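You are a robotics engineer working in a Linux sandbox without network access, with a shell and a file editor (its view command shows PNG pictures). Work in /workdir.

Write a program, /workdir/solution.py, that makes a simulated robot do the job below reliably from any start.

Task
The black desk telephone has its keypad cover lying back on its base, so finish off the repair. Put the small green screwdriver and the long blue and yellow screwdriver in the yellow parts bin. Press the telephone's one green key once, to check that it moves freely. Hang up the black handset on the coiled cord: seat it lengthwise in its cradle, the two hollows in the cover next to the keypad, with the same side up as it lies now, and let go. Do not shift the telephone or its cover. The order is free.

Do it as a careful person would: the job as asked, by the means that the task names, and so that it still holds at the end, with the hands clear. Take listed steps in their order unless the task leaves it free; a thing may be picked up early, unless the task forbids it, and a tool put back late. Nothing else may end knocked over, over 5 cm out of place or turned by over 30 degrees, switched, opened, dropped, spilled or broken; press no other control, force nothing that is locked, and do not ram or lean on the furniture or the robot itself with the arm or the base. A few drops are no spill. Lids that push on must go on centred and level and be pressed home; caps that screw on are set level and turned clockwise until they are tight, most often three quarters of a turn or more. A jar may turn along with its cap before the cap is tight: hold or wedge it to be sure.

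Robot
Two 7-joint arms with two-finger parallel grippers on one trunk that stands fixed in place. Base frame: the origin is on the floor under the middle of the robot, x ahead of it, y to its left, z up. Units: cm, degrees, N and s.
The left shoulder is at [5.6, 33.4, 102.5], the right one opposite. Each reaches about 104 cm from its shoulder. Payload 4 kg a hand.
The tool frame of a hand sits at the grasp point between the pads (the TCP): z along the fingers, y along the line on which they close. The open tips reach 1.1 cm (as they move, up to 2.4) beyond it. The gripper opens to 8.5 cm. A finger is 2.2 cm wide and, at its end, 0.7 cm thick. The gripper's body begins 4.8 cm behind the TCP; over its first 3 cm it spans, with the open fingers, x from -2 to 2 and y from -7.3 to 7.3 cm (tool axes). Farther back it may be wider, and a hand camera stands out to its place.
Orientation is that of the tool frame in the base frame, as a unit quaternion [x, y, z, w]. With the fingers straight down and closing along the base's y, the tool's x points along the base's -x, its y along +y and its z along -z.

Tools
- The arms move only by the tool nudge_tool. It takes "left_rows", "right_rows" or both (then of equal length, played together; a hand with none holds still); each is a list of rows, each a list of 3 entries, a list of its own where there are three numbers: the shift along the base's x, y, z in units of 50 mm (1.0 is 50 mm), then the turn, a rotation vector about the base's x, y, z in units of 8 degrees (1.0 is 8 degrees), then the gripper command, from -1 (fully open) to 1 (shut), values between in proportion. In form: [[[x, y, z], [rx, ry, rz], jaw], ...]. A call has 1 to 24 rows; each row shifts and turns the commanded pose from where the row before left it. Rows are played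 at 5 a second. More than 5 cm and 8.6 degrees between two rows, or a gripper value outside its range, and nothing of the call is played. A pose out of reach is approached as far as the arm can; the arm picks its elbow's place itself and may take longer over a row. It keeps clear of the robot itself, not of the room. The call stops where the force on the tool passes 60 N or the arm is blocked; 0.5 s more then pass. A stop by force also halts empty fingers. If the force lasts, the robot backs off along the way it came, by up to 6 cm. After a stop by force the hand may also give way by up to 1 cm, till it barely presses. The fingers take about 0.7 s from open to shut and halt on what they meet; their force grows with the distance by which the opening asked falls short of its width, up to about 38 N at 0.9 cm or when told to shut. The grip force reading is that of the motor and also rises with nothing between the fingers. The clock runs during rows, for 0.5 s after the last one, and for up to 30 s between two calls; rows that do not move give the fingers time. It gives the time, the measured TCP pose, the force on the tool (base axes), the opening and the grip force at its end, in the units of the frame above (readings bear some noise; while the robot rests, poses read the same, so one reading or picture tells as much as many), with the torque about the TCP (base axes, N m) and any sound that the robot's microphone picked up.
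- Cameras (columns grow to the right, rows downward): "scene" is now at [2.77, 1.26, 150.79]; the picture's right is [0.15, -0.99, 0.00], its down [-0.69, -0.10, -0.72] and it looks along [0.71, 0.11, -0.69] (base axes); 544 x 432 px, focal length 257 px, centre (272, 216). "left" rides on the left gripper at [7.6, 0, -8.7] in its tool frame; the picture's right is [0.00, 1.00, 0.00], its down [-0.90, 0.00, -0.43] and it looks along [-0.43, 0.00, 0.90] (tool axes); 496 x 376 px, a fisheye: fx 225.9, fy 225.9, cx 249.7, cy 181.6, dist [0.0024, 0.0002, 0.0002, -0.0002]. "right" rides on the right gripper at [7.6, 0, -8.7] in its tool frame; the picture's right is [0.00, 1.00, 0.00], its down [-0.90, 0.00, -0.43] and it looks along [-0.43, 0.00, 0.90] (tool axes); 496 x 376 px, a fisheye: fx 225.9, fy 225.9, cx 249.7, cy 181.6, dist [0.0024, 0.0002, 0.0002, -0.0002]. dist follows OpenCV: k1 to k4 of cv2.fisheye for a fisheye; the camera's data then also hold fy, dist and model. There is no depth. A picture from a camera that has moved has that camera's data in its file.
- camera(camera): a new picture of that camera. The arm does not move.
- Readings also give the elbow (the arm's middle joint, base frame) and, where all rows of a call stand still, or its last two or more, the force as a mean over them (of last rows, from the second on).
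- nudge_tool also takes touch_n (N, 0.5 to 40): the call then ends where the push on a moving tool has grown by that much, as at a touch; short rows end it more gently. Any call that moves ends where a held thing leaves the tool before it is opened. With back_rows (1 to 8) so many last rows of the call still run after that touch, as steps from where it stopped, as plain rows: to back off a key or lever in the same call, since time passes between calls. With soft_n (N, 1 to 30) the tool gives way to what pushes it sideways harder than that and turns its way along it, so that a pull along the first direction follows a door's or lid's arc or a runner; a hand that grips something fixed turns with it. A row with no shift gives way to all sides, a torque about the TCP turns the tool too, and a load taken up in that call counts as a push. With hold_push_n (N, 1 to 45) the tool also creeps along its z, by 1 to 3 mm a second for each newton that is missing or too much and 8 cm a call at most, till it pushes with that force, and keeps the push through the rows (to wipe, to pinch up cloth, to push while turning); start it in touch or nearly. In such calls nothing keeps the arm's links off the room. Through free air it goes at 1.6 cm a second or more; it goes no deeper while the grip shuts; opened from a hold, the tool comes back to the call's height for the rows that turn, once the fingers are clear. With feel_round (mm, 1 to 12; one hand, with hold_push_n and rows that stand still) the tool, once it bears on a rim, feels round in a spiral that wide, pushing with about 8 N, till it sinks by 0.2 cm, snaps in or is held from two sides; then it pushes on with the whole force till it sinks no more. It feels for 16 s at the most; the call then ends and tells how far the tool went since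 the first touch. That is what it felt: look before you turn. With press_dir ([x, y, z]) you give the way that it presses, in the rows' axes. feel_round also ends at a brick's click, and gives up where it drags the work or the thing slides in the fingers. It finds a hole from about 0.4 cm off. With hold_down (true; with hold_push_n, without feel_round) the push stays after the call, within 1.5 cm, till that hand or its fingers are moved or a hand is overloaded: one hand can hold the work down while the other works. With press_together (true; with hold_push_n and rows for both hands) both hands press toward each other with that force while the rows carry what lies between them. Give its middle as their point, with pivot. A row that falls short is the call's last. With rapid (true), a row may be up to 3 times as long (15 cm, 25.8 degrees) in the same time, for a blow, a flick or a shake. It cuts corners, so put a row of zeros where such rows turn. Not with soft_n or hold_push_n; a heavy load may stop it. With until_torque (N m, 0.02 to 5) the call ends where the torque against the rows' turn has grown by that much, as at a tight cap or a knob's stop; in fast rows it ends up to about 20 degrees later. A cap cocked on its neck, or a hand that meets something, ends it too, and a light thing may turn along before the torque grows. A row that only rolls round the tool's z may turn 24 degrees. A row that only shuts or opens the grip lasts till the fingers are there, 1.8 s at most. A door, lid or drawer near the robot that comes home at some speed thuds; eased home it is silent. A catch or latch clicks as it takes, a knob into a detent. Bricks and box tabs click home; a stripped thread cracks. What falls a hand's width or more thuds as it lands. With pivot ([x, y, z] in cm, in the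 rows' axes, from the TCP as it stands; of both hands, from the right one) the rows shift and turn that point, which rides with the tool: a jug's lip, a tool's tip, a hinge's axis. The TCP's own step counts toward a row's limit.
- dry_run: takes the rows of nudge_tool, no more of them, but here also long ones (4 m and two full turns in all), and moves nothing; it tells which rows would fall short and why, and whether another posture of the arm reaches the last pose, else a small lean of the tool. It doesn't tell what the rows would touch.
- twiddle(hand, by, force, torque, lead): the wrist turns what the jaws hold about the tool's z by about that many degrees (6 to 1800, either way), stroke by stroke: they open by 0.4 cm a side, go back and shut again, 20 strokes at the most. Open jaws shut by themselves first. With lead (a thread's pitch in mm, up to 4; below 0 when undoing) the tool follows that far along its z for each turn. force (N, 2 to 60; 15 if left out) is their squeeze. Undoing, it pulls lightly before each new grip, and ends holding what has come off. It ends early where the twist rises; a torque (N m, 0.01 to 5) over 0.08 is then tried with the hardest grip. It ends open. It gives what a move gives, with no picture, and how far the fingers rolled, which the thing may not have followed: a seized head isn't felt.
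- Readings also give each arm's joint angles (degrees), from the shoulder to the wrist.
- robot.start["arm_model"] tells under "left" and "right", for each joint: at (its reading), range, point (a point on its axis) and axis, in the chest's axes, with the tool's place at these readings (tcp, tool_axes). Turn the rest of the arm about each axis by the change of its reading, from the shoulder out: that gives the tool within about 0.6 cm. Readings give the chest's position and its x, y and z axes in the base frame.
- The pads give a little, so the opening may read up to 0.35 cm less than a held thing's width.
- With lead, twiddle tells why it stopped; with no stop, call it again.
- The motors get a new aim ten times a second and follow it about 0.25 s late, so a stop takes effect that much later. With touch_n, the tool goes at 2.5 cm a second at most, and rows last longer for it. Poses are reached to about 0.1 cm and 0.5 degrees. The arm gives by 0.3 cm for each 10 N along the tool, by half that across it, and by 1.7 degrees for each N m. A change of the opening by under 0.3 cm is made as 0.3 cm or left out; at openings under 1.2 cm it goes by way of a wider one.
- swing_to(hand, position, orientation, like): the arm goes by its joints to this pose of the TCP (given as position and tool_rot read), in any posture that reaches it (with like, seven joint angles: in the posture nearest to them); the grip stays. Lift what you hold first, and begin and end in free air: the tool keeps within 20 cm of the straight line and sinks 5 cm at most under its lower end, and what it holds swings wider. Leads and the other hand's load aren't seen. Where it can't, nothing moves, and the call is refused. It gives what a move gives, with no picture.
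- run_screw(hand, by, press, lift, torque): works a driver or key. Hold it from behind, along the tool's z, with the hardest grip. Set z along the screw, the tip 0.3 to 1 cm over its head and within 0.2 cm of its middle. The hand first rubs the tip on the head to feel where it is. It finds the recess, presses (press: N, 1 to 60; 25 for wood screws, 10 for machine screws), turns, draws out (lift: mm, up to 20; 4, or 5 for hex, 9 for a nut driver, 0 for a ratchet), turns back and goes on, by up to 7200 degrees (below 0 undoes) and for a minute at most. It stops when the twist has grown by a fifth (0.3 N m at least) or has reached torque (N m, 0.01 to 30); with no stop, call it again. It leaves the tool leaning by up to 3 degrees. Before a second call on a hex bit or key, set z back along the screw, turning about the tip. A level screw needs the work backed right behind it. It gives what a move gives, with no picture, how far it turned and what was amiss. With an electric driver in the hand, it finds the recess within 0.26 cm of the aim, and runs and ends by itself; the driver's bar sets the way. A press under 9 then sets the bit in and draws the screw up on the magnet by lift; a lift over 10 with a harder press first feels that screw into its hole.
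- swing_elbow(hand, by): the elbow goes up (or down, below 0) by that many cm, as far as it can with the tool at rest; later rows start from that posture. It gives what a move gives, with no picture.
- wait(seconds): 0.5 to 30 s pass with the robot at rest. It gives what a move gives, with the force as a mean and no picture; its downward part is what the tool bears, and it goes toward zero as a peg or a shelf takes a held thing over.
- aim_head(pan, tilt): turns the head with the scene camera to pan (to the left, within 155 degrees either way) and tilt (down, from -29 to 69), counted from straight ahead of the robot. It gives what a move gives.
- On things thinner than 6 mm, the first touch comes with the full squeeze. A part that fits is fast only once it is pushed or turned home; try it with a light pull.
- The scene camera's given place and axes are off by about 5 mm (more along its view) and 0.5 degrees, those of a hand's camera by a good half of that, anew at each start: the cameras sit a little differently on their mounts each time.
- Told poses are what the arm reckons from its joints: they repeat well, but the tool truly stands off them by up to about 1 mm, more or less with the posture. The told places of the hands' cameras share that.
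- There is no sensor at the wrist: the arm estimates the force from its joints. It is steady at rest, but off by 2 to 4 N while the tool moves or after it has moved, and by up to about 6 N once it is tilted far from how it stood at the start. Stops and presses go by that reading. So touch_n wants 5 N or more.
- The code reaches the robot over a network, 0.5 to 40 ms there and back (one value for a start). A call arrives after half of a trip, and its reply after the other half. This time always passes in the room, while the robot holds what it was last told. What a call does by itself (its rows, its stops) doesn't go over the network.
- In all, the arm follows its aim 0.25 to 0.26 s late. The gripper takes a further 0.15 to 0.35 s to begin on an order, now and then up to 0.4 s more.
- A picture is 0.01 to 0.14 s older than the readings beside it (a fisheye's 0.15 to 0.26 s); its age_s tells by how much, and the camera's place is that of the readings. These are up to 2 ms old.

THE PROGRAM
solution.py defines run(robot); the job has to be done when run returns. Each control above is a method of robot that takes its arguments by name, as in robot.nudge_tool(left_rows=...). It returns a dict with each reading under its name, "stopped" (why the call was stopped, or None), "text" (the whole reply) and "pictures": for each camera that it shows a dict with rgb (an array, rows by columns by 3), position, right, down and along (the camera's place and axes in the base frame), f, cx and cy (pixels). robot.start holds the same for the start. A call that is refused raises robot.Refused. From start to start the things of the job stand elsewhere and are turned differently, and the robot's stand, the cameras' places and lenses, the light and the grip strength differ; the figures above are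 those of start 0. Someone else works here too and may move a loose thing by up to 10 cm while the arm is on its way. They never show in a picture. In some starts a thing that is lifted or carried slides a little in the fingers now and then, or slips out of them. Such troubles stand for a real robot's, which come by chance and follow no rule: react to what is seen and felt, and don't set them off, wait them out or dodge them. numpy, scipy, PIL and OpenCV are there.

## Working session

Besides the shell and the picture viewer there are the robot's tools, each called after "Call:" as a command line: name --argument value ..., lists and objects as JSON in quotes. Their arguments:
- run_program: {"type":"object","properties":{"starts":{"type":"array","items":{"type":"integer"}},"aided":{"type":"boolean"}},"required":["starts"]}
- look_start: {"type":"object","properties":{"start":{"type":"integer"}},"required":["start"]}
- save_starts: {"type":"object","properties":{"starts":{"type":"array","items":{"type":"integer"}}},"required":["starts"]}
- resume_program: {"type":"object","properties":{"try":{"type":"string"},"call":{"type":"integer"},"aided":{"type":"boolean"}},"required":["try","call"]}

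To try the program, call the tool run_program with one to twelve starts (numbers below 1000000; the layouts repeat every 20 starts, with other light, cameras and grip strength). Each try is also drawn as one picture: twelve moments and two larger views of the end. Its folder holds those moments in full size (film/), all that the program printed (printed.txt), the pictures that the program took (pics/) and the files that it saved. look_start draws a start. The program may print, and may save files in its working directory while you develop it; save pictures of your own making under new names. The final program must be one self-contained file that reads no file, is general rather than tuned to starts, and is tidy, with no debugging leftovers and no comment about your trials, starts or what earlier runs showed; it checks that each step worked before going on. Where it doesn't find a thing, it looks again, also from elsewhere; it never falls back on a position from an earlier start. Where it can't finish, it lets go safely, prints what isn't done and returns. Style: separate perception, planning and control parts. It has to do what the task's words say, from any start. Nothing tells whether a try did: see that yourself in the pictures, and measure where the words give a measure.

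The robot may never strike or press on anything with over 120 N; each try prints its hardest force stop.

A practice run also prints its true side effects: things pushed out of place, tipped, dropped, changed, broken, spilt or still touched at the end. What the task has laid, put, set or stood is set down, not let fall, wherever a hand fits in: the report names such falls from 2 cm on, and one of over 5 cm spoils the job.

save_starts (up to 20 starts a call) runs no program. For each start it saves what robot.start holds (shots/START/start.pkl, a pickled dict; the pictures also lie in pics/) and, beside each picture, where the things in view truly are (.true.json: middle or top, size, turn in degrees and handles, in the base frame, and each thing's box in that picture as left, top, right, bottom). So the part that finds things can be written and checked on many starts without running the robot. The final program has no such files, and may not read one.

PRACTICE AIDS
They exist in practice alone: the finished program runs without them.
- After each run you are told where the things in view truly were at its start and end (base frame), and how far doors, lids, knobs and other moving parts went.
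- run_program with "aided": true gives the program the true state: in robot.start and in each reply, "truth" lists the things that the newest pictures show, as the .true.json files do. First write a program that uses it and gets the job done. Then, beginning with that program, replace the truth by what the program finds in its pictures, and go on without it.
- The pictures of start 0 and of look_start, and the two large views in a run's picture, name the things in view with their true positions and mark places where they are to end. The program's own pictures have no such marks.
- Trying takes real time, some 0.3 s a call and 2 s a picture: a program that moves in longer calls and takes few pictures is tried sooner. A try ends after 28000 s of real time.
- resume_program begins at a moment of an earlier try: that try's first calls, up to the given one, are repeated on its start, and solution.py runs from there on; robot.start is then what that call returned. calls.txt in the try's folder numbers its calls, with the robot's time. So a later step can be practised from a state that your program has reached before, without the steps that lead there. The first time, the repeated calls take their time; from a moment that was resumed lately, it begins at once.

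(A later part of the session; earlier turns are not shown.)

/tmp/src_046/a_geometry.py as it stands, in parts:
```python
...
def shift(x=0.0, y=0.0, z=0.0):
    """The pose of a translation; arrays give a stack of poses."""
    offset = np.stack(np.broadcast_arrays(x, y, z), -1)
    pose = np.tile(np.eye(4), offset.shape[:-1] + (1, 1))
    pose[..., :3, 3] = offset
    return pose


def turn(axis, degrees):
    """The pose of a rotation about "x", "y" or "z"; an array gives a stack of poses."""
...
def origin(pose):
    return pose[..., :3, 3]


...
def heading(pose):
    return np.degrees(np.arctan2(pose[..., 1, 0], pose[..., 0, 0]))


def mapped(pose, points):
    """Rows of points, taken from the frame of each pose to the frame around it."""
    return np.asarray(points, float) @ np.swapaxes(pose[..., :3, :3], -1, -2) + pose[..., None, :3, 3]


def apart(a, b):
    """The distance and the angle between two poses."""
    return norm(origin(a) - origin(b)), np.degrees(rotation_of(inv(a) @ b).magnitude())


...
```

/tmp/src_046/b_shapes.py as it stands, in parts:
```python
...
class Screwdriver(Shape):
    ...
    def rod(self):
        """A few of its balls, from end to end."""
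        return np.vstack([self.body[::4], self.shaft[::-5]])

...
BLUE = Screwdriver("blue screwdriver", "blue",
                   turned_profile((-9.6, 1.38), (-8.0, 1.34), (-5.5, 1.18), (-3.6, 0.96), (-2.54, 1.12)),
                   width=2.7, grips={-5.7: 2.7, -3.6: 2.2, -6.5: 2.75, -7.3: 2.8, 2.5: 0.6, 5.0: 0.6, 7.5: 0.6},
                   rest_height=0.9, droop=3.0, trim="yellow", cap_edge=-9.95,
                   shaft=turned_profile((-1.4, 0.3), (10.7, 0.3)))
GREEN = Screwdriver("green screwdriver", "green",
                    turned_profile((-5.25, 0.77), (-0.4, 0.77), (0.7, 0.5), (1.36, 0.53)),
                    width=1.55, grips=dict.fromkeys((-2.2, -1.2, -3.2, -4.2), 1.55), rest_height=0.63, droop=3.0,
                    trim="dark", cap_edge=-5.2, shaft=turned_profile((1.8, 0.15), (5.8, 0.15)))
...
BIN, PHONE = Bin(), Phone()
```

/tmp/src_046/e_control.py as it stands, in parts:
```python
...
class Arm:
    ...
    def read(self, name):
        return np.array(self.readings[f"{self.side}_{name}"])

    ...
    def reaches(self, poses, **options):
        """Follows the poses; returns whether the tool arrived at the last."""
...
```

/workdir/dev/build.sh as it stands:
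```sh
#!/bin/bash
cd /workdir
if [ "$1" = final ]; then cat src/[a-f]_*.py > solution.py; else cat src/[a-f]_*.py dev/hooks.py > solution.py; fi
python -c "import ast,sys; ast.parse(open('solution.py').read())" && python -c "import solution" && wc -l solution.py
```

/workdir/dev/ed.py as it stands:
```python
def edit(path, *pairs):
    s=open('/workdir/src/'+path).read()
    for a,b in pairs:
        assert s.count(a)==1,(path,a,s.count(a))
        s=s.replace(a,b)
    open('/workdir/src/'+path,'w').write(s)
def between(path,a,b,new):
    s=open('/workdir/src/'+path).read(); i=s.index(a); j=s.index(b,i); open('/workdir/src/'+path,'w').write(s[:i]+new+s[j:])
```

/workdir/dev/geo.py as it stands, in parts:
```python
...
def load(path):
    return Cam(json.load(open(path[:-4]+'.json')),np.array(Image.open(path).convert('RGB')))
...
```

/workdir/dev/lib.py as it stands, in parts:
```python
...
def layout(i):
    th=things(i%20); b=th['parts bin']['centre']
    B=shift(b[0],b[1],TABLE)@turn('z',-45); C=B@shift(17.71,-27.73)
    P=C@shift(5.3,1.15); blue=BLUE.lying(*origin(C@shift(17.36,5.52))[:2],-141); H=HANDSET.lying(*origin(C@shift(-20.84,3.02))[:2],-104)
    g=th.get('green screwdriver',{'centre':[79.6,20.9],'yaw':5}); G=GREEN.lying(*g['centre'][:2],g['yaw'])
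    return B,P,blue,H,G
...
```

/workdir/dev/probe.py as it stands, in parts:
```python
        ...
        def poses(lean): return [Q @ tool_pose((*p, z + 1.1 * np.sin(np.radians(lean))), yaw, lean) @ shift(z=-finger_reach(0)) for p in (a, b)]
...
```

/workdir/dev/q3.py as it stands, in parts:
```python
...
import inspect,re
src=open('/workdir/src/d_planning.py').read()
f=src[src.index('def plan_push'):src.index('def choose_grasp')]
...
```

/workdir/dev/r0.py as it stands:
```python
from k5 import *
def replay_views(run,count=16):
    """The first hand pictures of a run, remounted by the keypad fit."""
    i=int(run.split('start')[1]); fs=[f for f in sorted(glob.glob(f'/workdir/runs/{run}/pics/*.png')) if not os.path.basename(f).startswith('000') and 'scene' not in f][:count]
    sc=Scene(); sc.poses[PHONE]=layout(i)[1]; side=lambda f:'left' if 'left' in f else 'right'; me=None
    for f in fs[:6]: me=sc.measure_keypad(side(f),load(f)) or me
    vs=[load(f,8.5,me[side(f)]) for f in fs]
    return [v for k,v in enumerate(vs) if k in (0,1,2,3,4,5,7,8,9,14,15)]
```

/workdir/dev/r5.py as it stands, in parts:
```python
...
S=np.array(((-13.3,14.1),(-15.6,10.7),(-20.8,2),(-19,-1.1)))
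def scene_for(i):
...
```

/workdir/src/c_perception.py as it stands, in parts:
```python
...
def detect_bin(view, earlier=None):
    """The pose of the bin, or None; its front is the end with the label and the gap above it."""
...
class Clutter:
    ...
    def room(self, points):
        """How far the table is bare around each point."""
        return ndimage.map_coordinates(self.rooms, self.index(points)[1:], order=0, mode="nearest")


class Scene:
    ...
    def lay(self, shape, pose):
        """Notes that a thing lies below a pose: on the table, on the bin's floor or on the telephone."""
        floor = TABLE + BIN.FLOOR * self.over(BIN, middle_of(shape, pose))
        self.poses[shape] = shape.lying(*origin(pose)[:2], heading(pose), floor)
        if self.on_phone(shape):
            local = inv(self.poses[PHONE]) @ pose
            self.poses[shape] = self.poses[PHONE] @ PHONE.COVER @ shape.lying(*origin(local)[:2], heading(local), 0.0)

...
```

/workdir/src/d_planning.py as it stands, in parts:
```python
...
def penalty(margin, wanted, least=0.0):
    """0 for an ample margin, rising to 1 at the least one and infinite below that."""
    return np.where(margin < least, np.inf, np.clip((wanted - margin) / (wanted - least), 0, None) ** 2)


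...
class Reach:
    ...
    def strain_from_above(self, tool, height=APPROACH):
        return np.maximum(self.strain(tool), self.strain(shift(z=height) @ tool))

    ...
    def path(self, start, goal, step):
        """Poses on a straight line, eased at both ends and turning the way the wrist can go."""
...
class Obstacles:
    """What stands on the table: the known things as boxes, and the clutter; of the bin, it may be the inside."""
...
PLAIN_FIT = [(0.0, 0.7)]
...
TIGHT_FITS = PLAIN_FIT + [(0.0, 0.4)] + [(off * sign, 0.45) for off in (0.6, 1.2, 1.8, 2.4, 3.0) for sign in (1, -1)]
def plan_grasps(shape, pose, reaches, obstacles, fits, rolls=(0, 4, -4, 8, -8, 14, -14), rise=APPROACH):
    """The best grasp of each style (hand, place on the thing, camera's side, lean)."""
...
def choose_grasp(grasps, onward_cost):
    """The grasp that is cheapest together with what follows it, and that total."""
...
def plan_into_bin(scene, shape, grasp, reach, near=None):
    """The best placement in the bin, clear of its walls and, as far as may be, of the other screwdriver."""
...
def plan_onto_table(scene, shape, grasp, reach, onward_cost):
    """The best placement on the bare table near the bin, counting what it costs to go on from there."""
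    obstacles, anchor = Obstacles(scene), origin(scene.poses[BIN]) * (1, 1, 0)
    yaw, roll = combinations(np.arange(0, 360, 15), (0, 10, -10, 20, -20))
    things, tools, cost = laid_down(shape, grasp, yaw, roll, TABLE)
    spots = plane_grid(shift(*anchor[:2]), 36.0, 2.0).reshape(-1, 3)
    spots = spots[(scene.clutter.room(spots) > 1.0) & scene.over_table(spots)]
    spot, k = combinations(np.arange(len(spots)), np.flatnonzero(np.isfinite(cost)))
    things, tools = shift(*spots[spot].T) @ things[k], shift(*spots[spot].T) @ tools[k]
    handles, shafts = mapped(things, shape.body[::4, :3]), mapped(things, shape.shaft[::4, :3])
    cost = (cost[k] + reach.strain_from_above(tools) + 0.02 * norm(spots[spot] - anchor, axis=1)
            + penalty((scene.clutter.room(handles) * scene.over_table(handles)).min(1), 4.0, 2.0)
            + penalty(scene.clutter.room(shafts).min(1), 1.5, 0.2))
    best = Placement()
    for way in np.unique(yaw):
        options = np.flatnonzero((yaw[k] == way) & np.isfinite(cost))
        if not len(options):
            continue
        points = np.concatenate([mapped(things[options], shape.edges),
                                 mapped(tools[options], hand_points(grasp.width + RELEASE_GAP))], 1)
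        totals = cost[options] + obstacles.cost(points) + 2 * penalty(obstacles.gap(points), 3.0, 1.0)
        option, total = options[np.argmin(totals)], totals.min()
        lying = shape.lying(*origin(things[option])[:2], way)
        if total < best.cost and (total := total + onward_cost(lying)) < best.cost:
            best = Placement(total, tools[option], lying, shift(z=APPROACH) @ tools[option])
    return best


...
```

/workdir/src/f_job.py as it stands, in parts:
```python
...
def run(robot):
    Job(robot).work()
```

View /workdir/view/a.png

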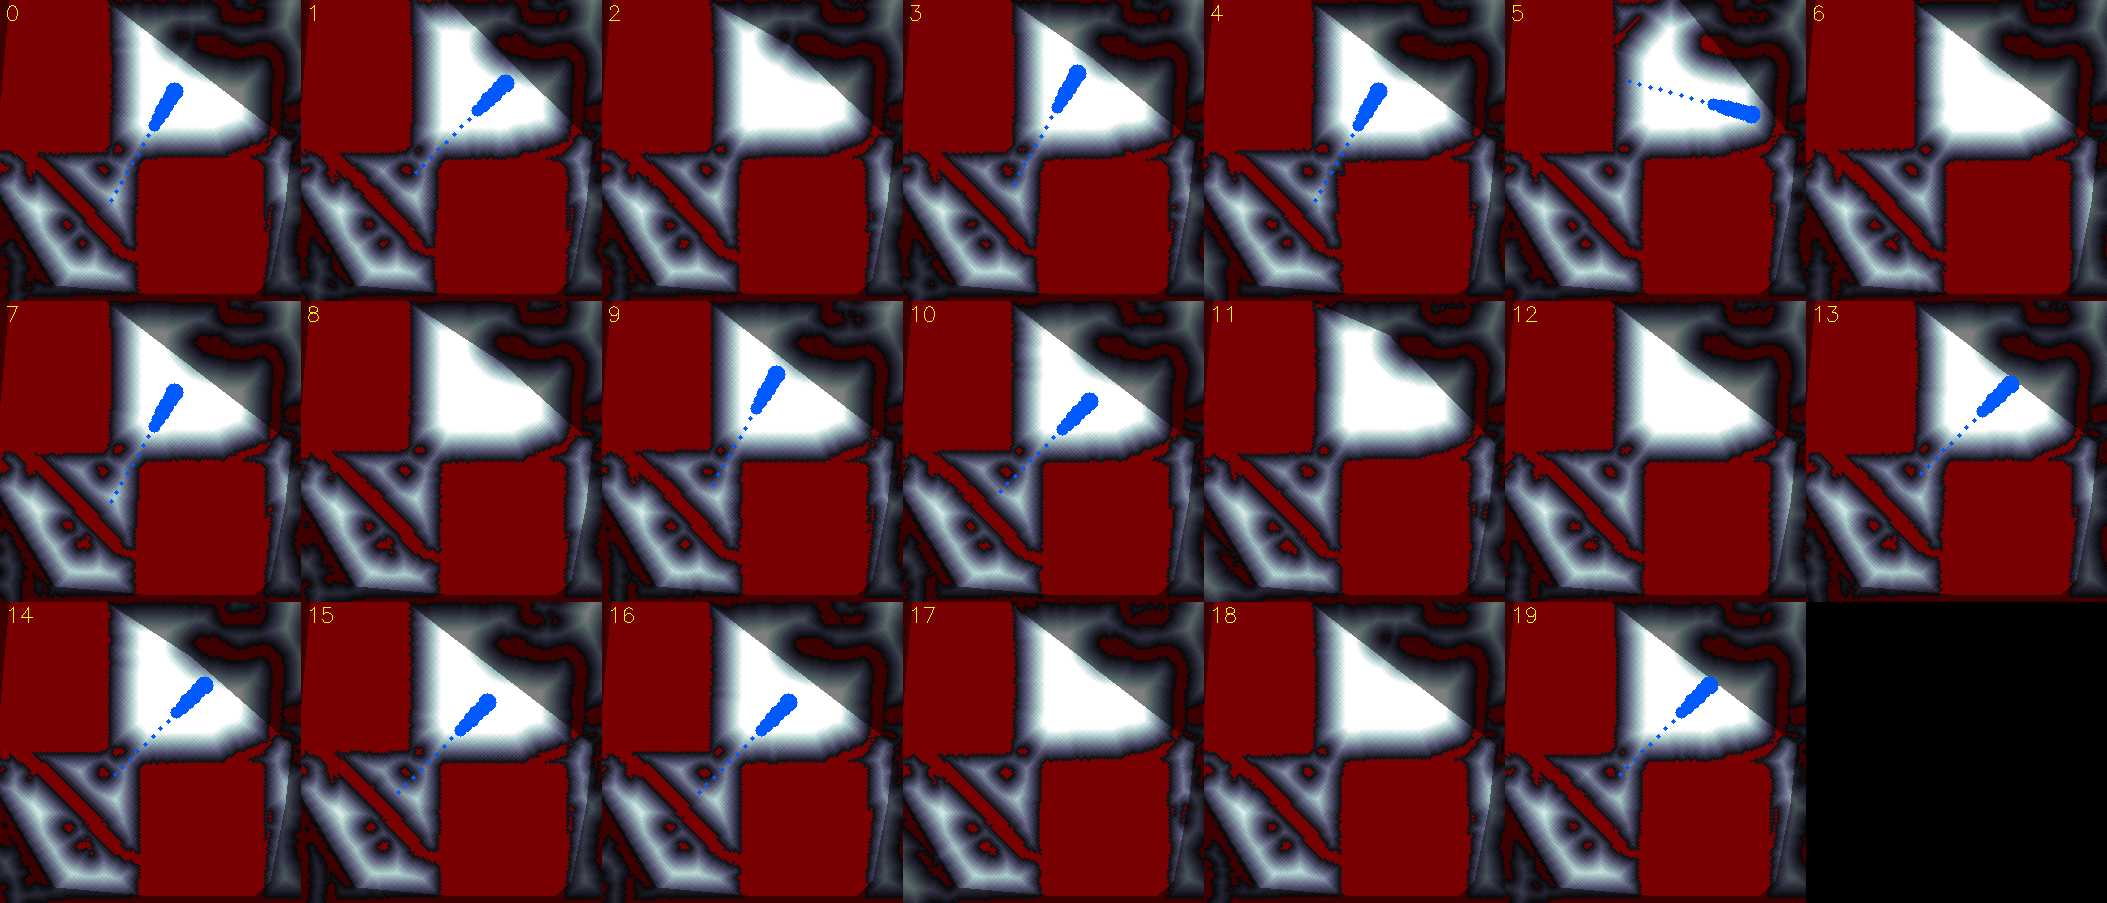

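```bash
cd /workdir && python - <<'E'
import sys; sys.path.insert(0,'dev')
from ed import *
edit('d_planning.py',('''+ penalty(scene.clutter.room(shafts).min(1), 1.5, 0.2))''','''+ 3 * penalty(scene.clutter.room(shafts).min(1), 2.5, 0.2))'''))
s=open('dev/r0.py').read().replace('count=16','count=19').replace('(0,1,2,3,4,5,7,8,9,14,15)','(0,1,2,3,4,5,7,8,9,14,15,16,17)'); open('dev/r0.py','w').write(s)
E
ls runs/046_start105/pics/*.png | sed -n 6,26p | xargs -n1 basename | tr '\n' ' '; cd dev && time python r5.py
```

```text
015_left.png 019_left.png 024_right.png 028_right.png 032_right.png 037_right.png 054_right.png 057_right.png 062_left.png 067_left.png 072_left.png 076_left.png 082_left.png 093_left.png 096_left.png 099_left.png 103_left.png 108_right.png 112_right.png 117_right.png 121_right.png [-1.4  -1.05 -0.71 -0.36 -0.02  0.33  0.67  1.02  1.37  1.71  2.06  2.4   2.75  3.09  3.44  3.79  4.13  4.48  4.82  5.17  5.51  5.86  6.21  6.55  6.9   7.24  7.59  7.93  8.28  8.63  8.97
  9.32  9.66 10.01 10.35 10.7 ] [-9.6  -9.28 -8.96 -8.64 -8.32 -8.   -7.69 -7.38 -7.06 -6.75 -6.44 -6.12 -5.81 -5.5  -5.18 -4.87 -4.55 -4.23 -3.92 -3.6  -3.33 -3.07 -2.81 -2.54]
 0 rooms [0. 0. 0. 0.] ('right', -6.5, 0, -30) 5.6 drag False -> 3.7 at [-6.  18.1] -135 strain 0.8 next ('left', -5.7, 180, 18) 0.2/1.5 gaps [ 2.1  1.7 10.9]
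 1 rooms [0. 0. 0. 0.] ('right', -6.5, 180, 18) 2.0 drag False -> 2.8 at [-6.  18.1] -135 strain 0.3 next ('left', -3.6, 180, 6) 0.3/1.3 gaps [ 2.1  1.7 10.9]
 2 rooms [0. 0. 0. 0.] ('right', -3.6, 0, 6) 2.4 drag False
 3 rooms [0. 0. 0. 0.] ('right', -6.5, 180, 18) 1.9 drag False -> 2.3 at [-6.  18.1] -135 strain 0.0 next ('left', -5.7, 180, 24) 0.3/1.6 gaps [ 2.1  1.7 10.9]
 4 green ('left', -4.2, 180, -12) 1.6 drag None
   rooms [0. 0. 0. 0.] ('right', -3.6, 180, 18) 8.3 drag True -> 5.6 at [-8.9 15.3] -120 strain 0.9 next ('left', -3.6, 180, 6) 0.3/1.3 gaps [3.  3.2 7.4]
 5 rooms [0. 0. 0. 0.] ('right', -5.7, 180, 12) 3.7 drag False -> 2.5 at [-6.  18.1] -135 strain 0.0 next ('left', -3.6, 180, 6) 0.3/1.3 gaps [ 2.1  1.7 10.9]
 6 rooms [0. 0. 0. 0.] ('right', 2.5, 180, 6) 9.4 drag True
 7 rooms [0. 0. 0. 0.] ('right', -3.6, 180, 18) 9.0 drag False -> 5.0 at [-8.9 15.3] -120 strain 0.9 next ('left', -3.6, 180, 6) 0.3/1.3 gaps [3.  3.2 7.4]
 8 rooms [0. 0. 0. 0.] ('right', -3.6, 0, 6) 5.8 drag False
 9 rooms [0. 0. 0. 0.] ('right', -5.7, 0, -12) 2.0 drag False -> 1.8 at [-1.8 19.5] -14 strain 0.0 next ('left', -3.6, 0, 12) 0.3/1.2 gaps [ 6.8 10.8 20.9]
10 rooms [0. 0. 0. 0.] ('right', -7.3, 0, -24) 3.4 drag False -> 3.3 at [-8.9 15.3] -135 strain 0.2 next ('left', -5.7, 180, 12) 0.2/1.4 gaps [2.  1.4 6.9]
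11 rooms [0. 0. 0. 0.] ('right', -3.6, 0, 6) 5.1 drag False
12 rooms [0.4 0.  0.  0. ] ('right', 2.5, 180, 6) 8.8 drag True
13 rooms [0. 0. 0. 0.] ('right', -5.7, 0, -18) 8.0 drag False -> 1.9 at [-6.  18.1] -135 strain 0.0 next ('left', -3.6, 180, 6) 0.3/1.3 gaps [ 2.1  1.7 10.9]
14 rooms [0. 0. 0. 0.] ('right', -5.7, 0, -12) 4.5 drag False -> 2.1 at [-1.8 19.5] -14 strain 0.0 next ('left', -3.6, 180, 6) 0.5/1.5 gaps [ 6.8 10.8 20.9]
15 rooms [0. 0. 0. 0.] ('right', -7.3, 0, -24) 2.7 drag False -> 2.7 at [-6.  18.1] -135 strain 0.0 next ('left', -5.7, 180, 12) 0.1/1.4 gaps [ 2.1  1.7 10.9]
16 rooms [0. 0. 0. 0.] ('right', -5.7, 180, 12) 1.7 drag False -> 2.5 at [-6.  18.1] -135 strain 0.0 next ('left', -3.6, 180, 6) 0.3/1.3 gaps [ 2.1  1.7 10.9]
17 rooms [0. 0. 0. 0.] ('right', -6.5, 180, 6) 6.0 drag True -> 2.2 at [-6.  26.6] 120 strain 0.0 next ('left', -5.7, 0, -12) 0.1/1.3 gaps [11.2 14.9 24.1]
18 rooms [0. 0. 0. 0.] ('right', -3.6, 0, 6) 2.4 drag False
19 rooms [0. 0. 0. 0.] ('right', -6.5, 180, 18) 2.0 drag False -> 2.8 at [-6.  18.1] -135 strain 0.3 next ('left', -3.6, 180, 6) 0.3/1.3 gaps [ 2.1  1.7 10.9]
real	1m48.889s
user	3m26.780s
sys	0m2.919s
```

View /workdir/view/a.png

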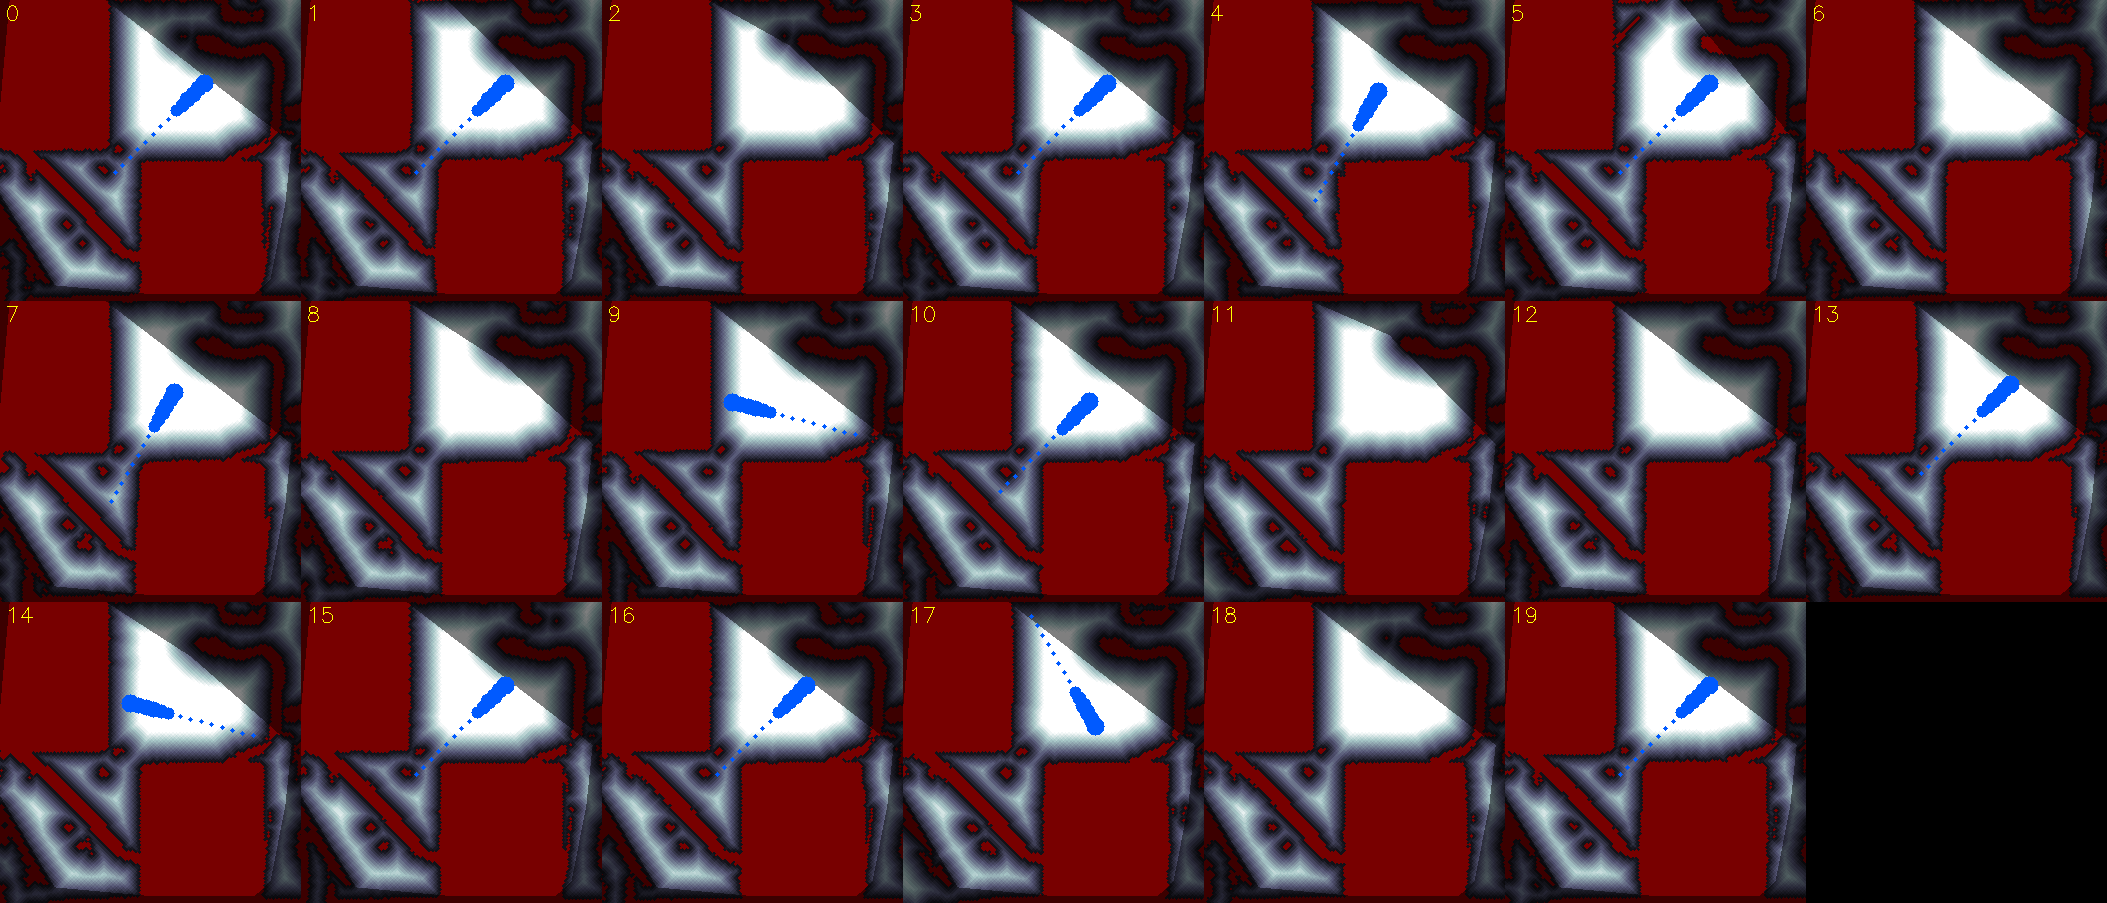

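```bash
cd /workdir && sed -i 's/plane_grid(shift(\*anchor\[:2\]), 36.0, 2.0)/plane_grid(shift(*anchor[:2]), 36.0, 1.5)/' src/d_planning.py && cat > dev/r6.py <<'E'
from r5 import *
def job(a):
    i,seed=a; rng=np.random.default_rng(seed)
    sc=scene_for(i); P=sc.poses[PHONE]; B=sc.poses[BIN]; out=[]
    gs={g.style:g for g in plan_grasps(BLUE,sc.poses[BLUE],RS,Obstacles(sc,BLUE,clutter_weight=0.0),TIGHT_FITS)}
    sc.lay(GREEN,B@shift(3,6)@turn('z',-55)); sc.poses.pop(BLUE)
    into=lambda g: plan_into_bin(sc,BLUE,g,reaches[g.side]); costs={}
    for st in ((-6.5,180,24),(-5.7,180,30),(-6.5,0,-30),(-7.3,0,-24),(-3.6,180,18),(-6.5,180,36)):
        g=gs.get(('right',*st))
        if g is None: continue
        sc.poses[BIN]=shift(*rng.uniform(-0.7,0.7,2))@B; ob=Obstacles(sc)
        def to_bin(g):
            if g.style not in costs: costs[g.style]=into(g).cost
            return costs[g.style]
        t=time.time(); plan=plan_onto_table(sc,BLUE,g,reaches[g.side],lambda l:choose_grasp(plan_grasps(BLUE,l,RS,ob,PLAIN_FIT),to_bin)[1])
        if plan.tool is None: out.append('%d %s NO ROOM'%(i,st)); continue
        p=inv(P)@plan.thing; r=mapped(p,BLUE.rod[:,:3])[:,:2]
        out.append('%d %s %.1f at %s %d strain %.1f gaps %s %.1fs'%(i,st,plan.cost,origin(p)[:2].round(1),heading(p),reaches[g.side].strain_from_above(plan.tool),np.round([(norm(r-q,axis=1)-BLUE.rod[:,3]).min() for q in S[:2]],1),time.time()-t))
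    return out
if __name__=='__main__':
    with Pool(4) as pool:
        for o in pool.map(job,[(0,1),(4,2),(7,3),(10,4)]): print('\n'.join(o))
E
cd dev && time python r6.py; cat > r7.py <<'E'
from r0 import *
from multiprocessing import Pool
def one(run):
    i=int(run.split('start')[1]); B=layout(i)[0]; cur=None; worst=(0,0); none=0; n=0
    for f in sorted(glob.glob(f'/workdir/runs/{run}/pics/*.png')):
        if os.path.basename(f).startswith('000'): continue
        p=detect_bin(load(f),cur); n+=1
        if p is None: none+=1; continue
        cur=p; worst=np.maximum(worst,apart(p,B))
    return run,n,none,np.round(worst,1)
with Pool(4) as p:
    for o in p.map(one,['046_start%d'%k for k in range(102,112)]+['051_start104']): print(o)
E
time python r7.py
```

```text
0 (-5.7, 180, 30) 2.8 at [-8.6 16.4] -120 strain 0.0 gaps [2.7 2.9] 6.0s
0 (-6.5, 0, -30) 2.8 at [-10.  15.] -120 strain 0.3 gaps [2.1 2.5] 2.0s
0 (-6.5, 180, 36) 2.2 at [-8.3 17.8] -120 strain 0.2 gaps [2.2 2.6] 1.8s
4 (-6.5, 180, 24) 3.8 at [-10.3  15.5] -120 strain 0.6 gaps [1.7 1.9] 6.5s
4 (-5.7, 180, 30) 2.6 at [-8.5 16.9] -120 strain 0.0 gaps [2.5 2.7] 2.5s
4 (-6.5, 0, -30) 3.1 at [-9.3 15.2] -120 strain 0.0 gaps [2.7 2.8] 1.5s
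4 (-7.3, 0, -24) 4.1 at [-8.  15.2] -135 strain 0.2 gaps [2.7 1.9] 2.1s
4 (-3.6, 180, 18) 6.9 at [-11.7  17. ] -135 strain 0.5 gaps [0.8 1.4] 0.9s
4 (-6.5, 180, 36) 2.8 at [-7.8 17.8] -120 strain 0.0 gaps [2.7 3. ] 1.8s
7 (-6.5, 180, 24) 3.3 at [-10.4  15.3] -120 strain 0.4 gaps [1.6 2. ] 5.0s
7 (-5.7, 180, 30) 2.3 at [-5.8 18.5] -135 strain 0.0 gaps [2.  1.9] 2.4s
7 (-6.5, 0, -30) 2.6 at [-9.6 14.4] -120 strain 0.0 gaps [2.8 3.1] 2.0s
7 (-7.3, 0, -24) 3.6 at [-7.8 15.6] -135 strain 0.4 gaps [2.5 1.7] 2.5s
7 (-3.6, 180, 18) 6.7 at [-8.6 16.9] -135 strain 0.8 gaps [1.1 0.4] 0.6s
7 (-6.5, 180, 36) 2.1 at [-8.3 18. ] -120 strain 0.0 gaps [2.1 2.5] 1.9s
10 (-6.5, 180, 24) 3.2 at [-9.9 16.4] -120 strain 0.0 gaps [1.5 1.9] 5.8s
10 (-5.7, 180, 30) 2.5 at [-8.3 19.2] -120 strain 0.0 gaps [1.5 1.8] 2.9s
10 (-6.5, 0, -30) 2.7 at [-5.8 18.1] -135 strain 0.1 gaps [2.3 1.9] 1.2s
10 (-7.3, 0, -24) 2.9 at [-8.6 14.9] -135 strain 0.1 gaps [2.5 1.8] 1.0s
10 (-3.6, 180, 18) 3.6 at [-5.7 18.5] -135 strain 0.9 gaps [2. 2.] 1.2s
10 (-6.5, 180, 36) 2.4 at [-5.6 18.5] -135 strain 0.0 gaps [2.1 2.1] 1.0s
('046_start102', 31, 13, array([1.6, 1.7]))
('046_start103', 39, 14, array([0.8, 0.7]))
('046_start104', 50, 16, array([2.5, 0.9]))
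('046_start105', 44, 15, array([1.8, 0.6]))
('046_start106', 40, 15, array([1. , 1.2]))
('046_start107', 45, 16, array([1.5, 0.7]))
('046_start108', 32, 8, array([3. , 1.9]))
('046_start109', 39, 16, array([1.2, 0.5]))
('046_start110', 38, 10, array([1.6, 1. ]))
('046_start111', 33, 10, array([0.6, 2. ]))
('051_start104', 45, 8, array([3. , 2.8]))
real	0m25.593s
user	0m49.189s
sys	0m1.112s

real	1m30.520s
user	2m52.618s
sys	0m1.881s
```

```bash
cd /workdir && dev/build.sh && awk 'length>120{print FILENAME": "FNR}' src/*.py; cat dev/rect4.py
```

```text
2086 solution.py
import sys, glob, re; sys.path.insert(0,'/workdir/dev'); sys.path.insert(0,'/workdir')
exec(open('/workdir/dev/lib.py').read())
from PIL import Image, ImageDraw
tiles=[]
for f in sys.argv[1:]:
    P=layout(int(re.search(r'start(\d+)',f).group(1)))[1]; v=load(f)
    xs,ys=np.meshgrid(np.arange(-25,-12,0.03),np.arange(5,-8,-0.03))
    a=np.clip(v.sample(v.raw.astype(np.float32),mapped(P,np.stack([xs,ys,0*xs+0.1],-1))),0,255)
    im=Image.fromarray(np.uint8(a*250/max(np.percentile(a,99),1)).clip(0,255) if False else np.uint8(a)); d=ImageDraw.Draw(im)
    for x in range(-24,-12,2): d.text(((x+25)/0.03,12),'|%d'%x,fill=(200,0,0))
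    for y in range(-6,5,2): d.text((2,(5-y)/0.03-5),'_%d'%y,fill=(200,0,0))
    for x,y in ((-13.3,14.1),(-15.6,10.7),(-20.8,2.0),(-18.9,-0.9)):
        u,w=(x+25)/0.03,(5-y)/0.03; d.ellipse([u-14,w-14,u+14,w+14],outline=(0,200,0)); y==2.0 and d.ellipse([u-167,w-167,u+167,w+167],outline=(255,120,0))
    d.text((2,0),f,fill=(0,0,255)); tiles.append(np.array(im))
while len(tiles)%4: tiles.append(0*tiles[0])
Image.fromarray(np.vstack([np.hstack(tiles[i:i+4]) for i in range(0,len(tiles),4)])).save('/tmp/m.png')
```

Call:
run_program --starts '[124,112,113,114,119,140]'

```text
start 124: the program ran to its end; ended at 618 s after 276 calls; force stops 0; side effects: none; picture: runs/052_start124/film.png
truly, at the start (base frame, cm): green screwdriver middle [61.1, 13.8, 75.6], turned -131.0 degrees; parts bin middle [67.5, 36.4, 81.2], turned -45.0 degrees; blue screwdriver middle [76.6, -4.1, 75.9], turned -141.0 degrees; telephone handset middle [47.8, 21.2, 77.0], turned 166.0 degrees; handset cradle top [60.4, 4.3, 77.7], turned -45.0 degrees; coiled cord middle [53.3, 24.6, 75.5]; strip of black tape middle [41.2, 8.6, 75.0], turned -45.0 degrees; telephone cover middle [65.0, 1.4, 78.0], turned -45.0 degrees
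truly, at the end (base frame, cm): green screwdriver middle [65.2, 38.3, 76.0], turned 79.0 degrees; parts bin middle [67.5, 36.5, 81.3], turned -45.0 degrees; blue screwdriver middle [67.4, 35.6, 76.3], turned -103.0 degrees; speaker key middle [64.8, -7.7, 78.2], slid to -0.0 (shut 0.0, open 0.2); telephone handset middle [60.4, 4.1, 79.7], turned -44.0 degrees; handset cradle top [60.4, 4.3, 77.7], turned -45.0 degrees
truly, parts that move: multimeter dial turns from 0 (shut) to 90 (open) degrees: -0 at the start, -0 to -0 on the way, -0 at the end; glue gun trigger slides from 0 (shut) to 11 (open) mm: -0 at the start, -0 to -0 on the way, -0 at the end; speaker key slides from 0 (shut) to 2 (open) mm: -0 at the start, -0 to 1.5 on the way, -0 at the end; one key slides from 0 (shut) to 2 (open) mm: -0 at the start, -0 to -0 on the way, -0 at the end; mute key slides from 0 (shut) to 2 (open) mm: -0 at the start, -0 to -0 on the way, -0 at the end; two key slides from 0 (shut) to 2 (open) mm: -0 at the start, -0 to -0 on the way, -0 at the end; hold key slides from 0 (shut) to 2 (open) mm: -0 at the start, -0 to -0 on the way, -0 at the end; four key slides from 0 (shut) to 2 (open) mm: -0 at the start, -0 to -0 on the way, -0 at the end
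Could not put the blue screwdriver in the bin: it slipped out of the fingers
Done.
cpu 121 s

start 112: the program ran to its end; ended at 395 s after 184 calls; force stops 0; side effects: none; picture: runs/052_start112/film.png
truly, at the start (base frame, cm): green screwdriver middle [71.0, 12.3, 75.6], turned 95.0 degrees; parts bin middle [60.4, 22.3, 81.2], turned -45.0 degrees; blue screwdriver middle [69.5, -18.2, 75.9], turned -141.0 degrees; telephone handset middle [40.8, 7.0, 77.0], turned 166.0 degrees; handset cradle top [53.4, -9.8, 77.7], turned -45.0 degrees; star key middle [52.8, -17.1, 78.2], slid to -0.0 (shut 0.0, open 0.2); seven key middle [54.1, -15.8, 78.3], slid to -0.0 (shut 0.0, open 0.2); zero key middle [54.4, -18.6, 78.2], slid to -0.0 (shut 0.0, open 0.2); eight key middle [55.6, -17.3, 78.3], slid to -0.0 (shut 0.0, open 0.2); four key middle [55.4, -14.5, 78.5], slid to -0.0 (shut 0.0, open 0.2); hash key middle [55.9, -20.2, 78.2], slid to -0.0 (shut 0.0, open 0.2); five key middle [56.9, -16.0, 78.5], slid to -0.0 (shut 0.0, open 0.2); one key middle [56.7, -13.2, 78.7], slid to -0.0 (shut 0.0, open 0.2); six key middle [58.5, -17.6, 78.5], slid to -0.0 (shut 0.0, open 0.2); two key middle [58.2, -14.8, 78.7], slid to -0.0 (shut 0.0, open 0.2); telephone cover middle [57.9, -12.8, 78.0], turned -45.0 degrees
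truly, at the end (base frame, cm): green screwdriver middle [55.9, 19.4, 76.0], turned -97.0 degrees; parts bin middle [60.4, 22.3, 81.2], turned -45.0 degrees; blue screwdriver middle [61.5, 22.0, 76.3], turned 72.0 degrees; speaker key middle [57.7, -21.9, 78.2], slid to -0.0 (shut 0.0, open 0.2); telephone handset middle [53.1, -9.9, 79.7], turned -45.0 degrees; handset cradle top [53.3, -9.8, 77.7], turned -45.0 degrees
truly, parts that move: star key slides from 0 (shut) to 2 (open) mm: -0 at the start, -0 to -0 on the way, -0 at the end; seven key slides from 0 (shut) to 2 (open) mm: -0 at the start, -0 to -0 on the way, -0 at the end; zero key slides from 0 (shut) to 2 (open) mm: -0 at the start, -0 to -0 on the way, -0 at the end; eight key slides from 0 (shut) to 2 (open) mm: -0 at the start, -0 to -0 on the way, -0 at the end; four key slides from 0 (shut) to 2 (open) mm: -0 at the start, -0 to -0 on the way, -0 at the end; hash key slides from 0 (shut) to 2 (open) mm: -0 at the start, -0 to -0 on the way, -0 at the end; five key slides from 0 (shut) to 2 (open) mm: -0 at the start, -0 to -0 on the way, -0 at the end; one key slides from 0 (shut) to 2 (open) mm: -0 at the start, -0 to -0 on the way, -0 at the end
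Could not hang up the handset: it slipped out of the fingers
Done.
cpu 58 s

start 113: the program ran to its end; ended at 426 s after 191 calls; force stops 0; side effects: none; picture: runs/052_start113/film.png
truly, at the start (base frame, cm): green screwdriver middle [71.1, 8.2, 75.6], turned -14.0 degrees; parts bin middle [64.0, 25.8, 81.2], turned -45.0 degrees; blue screwdriver middle [73.1, -14.7, 75.9], turned -141.0 degrees; telephone handset middle [44.3, 10.6, 77.0], turned 166.0 degrees; handset cradle top [56.9, -6.3, 77.7], turned -45.0 degrees; star key middle [56.3, -13.5, 78.2], slid to -0.0 (shut 0.0, open 0.2); four key middle [58.9, -10.9, 78.5], slid to -0.0 (shut 0.0, open 0.2); telephone cover middle [61.5, -9.2, 78.0], turned -45.0 degrees; strip of black tape middle [37.7, -2.0, 75.0], turned -45.0 degrees; telephone base middle [63.1, -7.7, 76.7], turned -46.0 degrees; coiled cord middle [49.8, 14.0, 75.5]; smartphone middle [73.7, -25.1, 79.5], turned -40.0 degrees
truly, at the end (base frame, cm): green screwdriver middle [59.7, 25.4, 76.0], turned 81.0 degrees; parts bin middle [63.9, 25.9, 81.3], turned -45.0 degrees; blue screwdriver middle [63.6, 26.0, 76.3], turned -104.0 degrees; speaker key middle [61.2, -18.3, 78.2], slid to -0.0 (shut 0.0, open 0.2); telephone handset middle [56.8, -6.7, 79.7], turned -45.0 degrees; handset cradle top [56.9, -6.3, 77.7], turned -45.0 degrees
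truly, parts that move: star key slides from 0 (shut) to 2 (open) mm: -0 at the start, -0 to -0 on the way, -0 at the end; four key slides from 0 (shut) to 2 (open) mm: -0 at the start, -0 to -0 on the way, -0 at the end; multimeter dial turns from 0 (shut) to 90 (open) degrees: -0 at the start, -0 to -0 on the way, -0 at the end; glue gun trigger slides from 0 (shut) to 11 (open) mm: -0 at the start, -0 to -0 on the way, -0 at the end; speaker key slides from 0 (shut) to 2 (open) mm: -0 at the start, -0 to 1.5 on the way, -0 at the end; hold key slides from 0 (shut) to 2 (open) mm: -0 at the start, -0 to -0 on the way, -0 at the end; memory one key slides from 0 (shut) to 2 (open) mm: -0 at the start, -0 to -0 on the way, -0 at the end; exit key slides from 0 (shut) to 2 (open) mm: -0 at the start, -0 to -0 on the way, -0 at the end
Done.
cpu 72 s

start 114: the program ran to its end; ended at 437 s after 191 calls; force stops 0; side effects: none; picture: runs/052_start114/film.png
truly, at the start (base frame, cm): green screwdriver middle [73.7, 13.6, 75.6], turned 122.0 degrees; parts bin middle [60.5, 22.3, 81.2], turned -45.0 degrees; blue screwdriver middle [69.5, -18.2, 75.9], turned -141.0 degrees; telephone handset middle [40.8, 7.0, 77.0], turned 166.0 degrees; handset cradle top [53.4, -9.9, 77.7], turned -45.0 degrees; star key middle [52.8, -17.1, 78.2], slid to -0.0 (shut 0.0, open 0.2); seven key middle [54.1, -15.8, 78.3], slid to -0.0 (shut 0.0, open 0.2); zero key middle [54.3, -18.6, 78.2], slid to -0.0 (shut 0.0, open 0.2); four key middle [55.4, -14.5, 78.5], slid to -0.0 (shut 0.0, open 0.2); eight key middle [55.6, -17.4, 78.3], slid to -0.0 (shut 0.0, open 0.2); hash key middle [55.9, -20.2, 78.2], slid to -0.0 (shut 0.0, open 0.2); five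 key middle [56.9, -16.1, 78.5], slid to -0.0 (shut 0.0, open 0.2); one key middle [56.7, -13.2, 78.7], slid to -0.0 (shut 0.0, open 0.2); two key middle [58.2, -14.8, 78.7], slid to -0.0 (shut 0.0, open 0.2); coiled cord middle [46.3, 10.5, 75.5]; telephone cover middle [57.9, -12.8, 78.0], turned -45.0 degrees
truly, at the end (base frame, cm): green screwdriver middle [55.8, 19.4, 76.0], turned -97.0 degrees; parts bin middle [60.5, 22.3, 81.3], turned -45.0 degrees; blue screwdriver middle [60.1, 21.6, 76.3], turned -104.0 degrees; speaker key middle [57.7, -21.9, 78.2], slid to -0.0 (shut 0.0, open 0.2); telephone handset middle [53.3, -10.3, 79.7], turned -45.0 degrees; handset cradle top [53.3, -9.8, 77.7], turned -45.0 degrees
truly, parts that move: star key slides from 0 (shut) to 2 (open) mm: -0 at the start, -0 to -0 on the way, -0 at the end; seven key slides from 0 (shut) to 2 (open) mm: -0 at the start, -0 to -0 on the way, -0 at the end; zero key slides from 0 (shut) to 2 (open) mm: -0 at the start, -0 to -0 on the way, -0 at the end; four key slides from 0 (shut) to 2 (open) mm: -0 at the start, -0 to -0 on the way, -0 at the end; eight key slides from 0 (shut) to 2 (open) mm: -0 at the start, -0 to -0 on the way, -0 at the end; hash key slides from 0 (shut) to 2 (open) mm: -0 at the start, -0 to -0 on the way, -0 at the end; five key slides from 0 (shut) to 2 (open) mm: -0 at the start, -0 to -0 on the way, -0 at the end; one key slides from 0 (shut) to 2 (open) mm: -0 at the start, -0 to -0 on the way, -0 at the end
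Done.
cpu 68 s

start 119: the program ran to its end; ended at 490 s after 217 calls; force stops 0; side effects: none; picture: runs/052_start119/film.png
truly, at the start (base frame, cm): green screwdriver middle [70.3, 15.9, 75.6], turned 83.0 degrees; parts bin middle [64.0, 32.9, 81.2], turned -45.0 degrees; blue screwdriver middle [73.1, -7.6, 75.9], turned -141.0 degrees; telephone handset middle [44.3, 17.6, 77.0], turned 166.0 degrees; handset cradle top [56.9, 0.7, 77.7], turned -45.0 degrees; coiled cord middle [49.8, 21.1, 75.5]; strip of black tape middle [37.7, 5.0, 75.0], turned -45.0 degrees
truly, at the end (base frame, cm): green screwdriver middle [59.5, 30.0, 76.0], turned -95.0 degrees; parts bin middle [64.0, 32.9, 81.3], turned -45.0 degrees; blue screwdriver middle [64.1, 32.3, 76.3], turned -106.0 degrees; speaker key middle [61.2, -11.3, 78.2], slid to -0.0 (shut 0.0, open 0.2); telephone handset middle [56.8, 0.5, 79.7], turned -45.0 degrees; handset cradle top [56.9, 0.8, 77.7], turned -45.0 degrees
truly, parts that move: multimeter dial turns from 0 (shut) to 90 (open) degrees: -0 at the start, -0 to -0 on the way, -0 at the end; speaker key slides from 0 (shut) to 2 (open) mm: -0 at the start, -0 to 1.5 on the way, -0 at the end; hold key slides from 0 (shut) to 2 (open) mm: -0 at the start, -0 to -0 on the way, -0 at the end; memory one key slides from 0 (shut) to 2 (open) mm: -0 at the start, -0 to -0 on the way, -0 at the end; two key slides from 0 (shut) to 2 (open) mm: -0 at the start, -0 to -0 on the way, -0 at the end; mute key slides from 0 (shut) to 2 (open) mm: -0 at the start, -0 to -0 on the way, -0 at the end; exit key slides from 0 (shut) to 2 (open) mm: -0 at the start, -0 to -0 on the way, -0 at the end; three key slides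 from 0 (shut) to 2 (open) mm: -0 at the start, -0 to -0 on the way, -0 at the end
Done.
cpu 93 s

start 140: the program ran to its end; ended at 390 s after 181 calls; force stops 0; side effects: none; picture: runs/052_start140/film.png
truly, at the start (base frame, cm): green screwdriver middle [78.2, 17.9, 75.6], turned 23.0 degrees; parts bin middle [71.1, 32.9, 81.2], turned -45.0 degrees; blue screwdriver middle [80.1, -7.6, 75.9], turned -141.0 degrees; telephone handset middle [51.4, 17.6, 77.0], turned 166.0 degrees; handset cradle top [64.0, 0.8, 77.7], turned -45.0 degrees; strip of black tape middle [44.7, 5.1, 75.0], turned -45.0 degrees; telephone cover middle [68.5, -2.2, 78.0], turned -45.0 degrees
truly, at the end (base frame, cm): green screwdriver middle [67.9, 32.9, 76.0], turned 84.0 degrees; parts bin middle [71.1, 32.9, 81.3], turned -45.0 degrees; blue screwdriver middle [71.4, 32.9, 76.3], turned -104.0 degrees; speaker key middle [68.3, -11.3, 78.2], slid to -0.0 (shut 0.0, open 0.2); telephone handset middle [63.9, 0.7, 79.7], turned -46.0 degrees; handset cradle top [63.9, 0.8, 77.7], turned -45.0 degrees
truly, parts that move: glue gun trigger slides from 0 (shut) to 11 (open) mm: -0 at the start, -0 to -0 on the way, -0 at the end; speaker key slides from 0 (shut) to 2 (open) mm: -0 at the start, -0 to 1.5 on the way, -0 at the end; hold key slides from 0 (shut) to 2 (open) mm: -0 at the start, -0 to -0 on the way, -0 at the end; exit key slides from 0 (shut) to 2 (open) mm: -0 at the start, -0 to -0 on the way, -0 at the end; mute key slides from 0 (shut) to 2 (open) mm: -0 at the start, -0 to -0 on the way, -0 at the end; memory one key slides from 0 (shut) to 2 (open) mm: -0 at the start, -0 to -0 on the way, -0 at the end; volume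 key slides from 0 (shut) to 2 (open) mm: -0 at the start, -0 to -0 on the way, -0 at the end; two key slides from 0 (shut) to 2 (open) mm: -0 at the start, -0 to -0 on the way, -0 at the end
Done.
cpu 60 s
```

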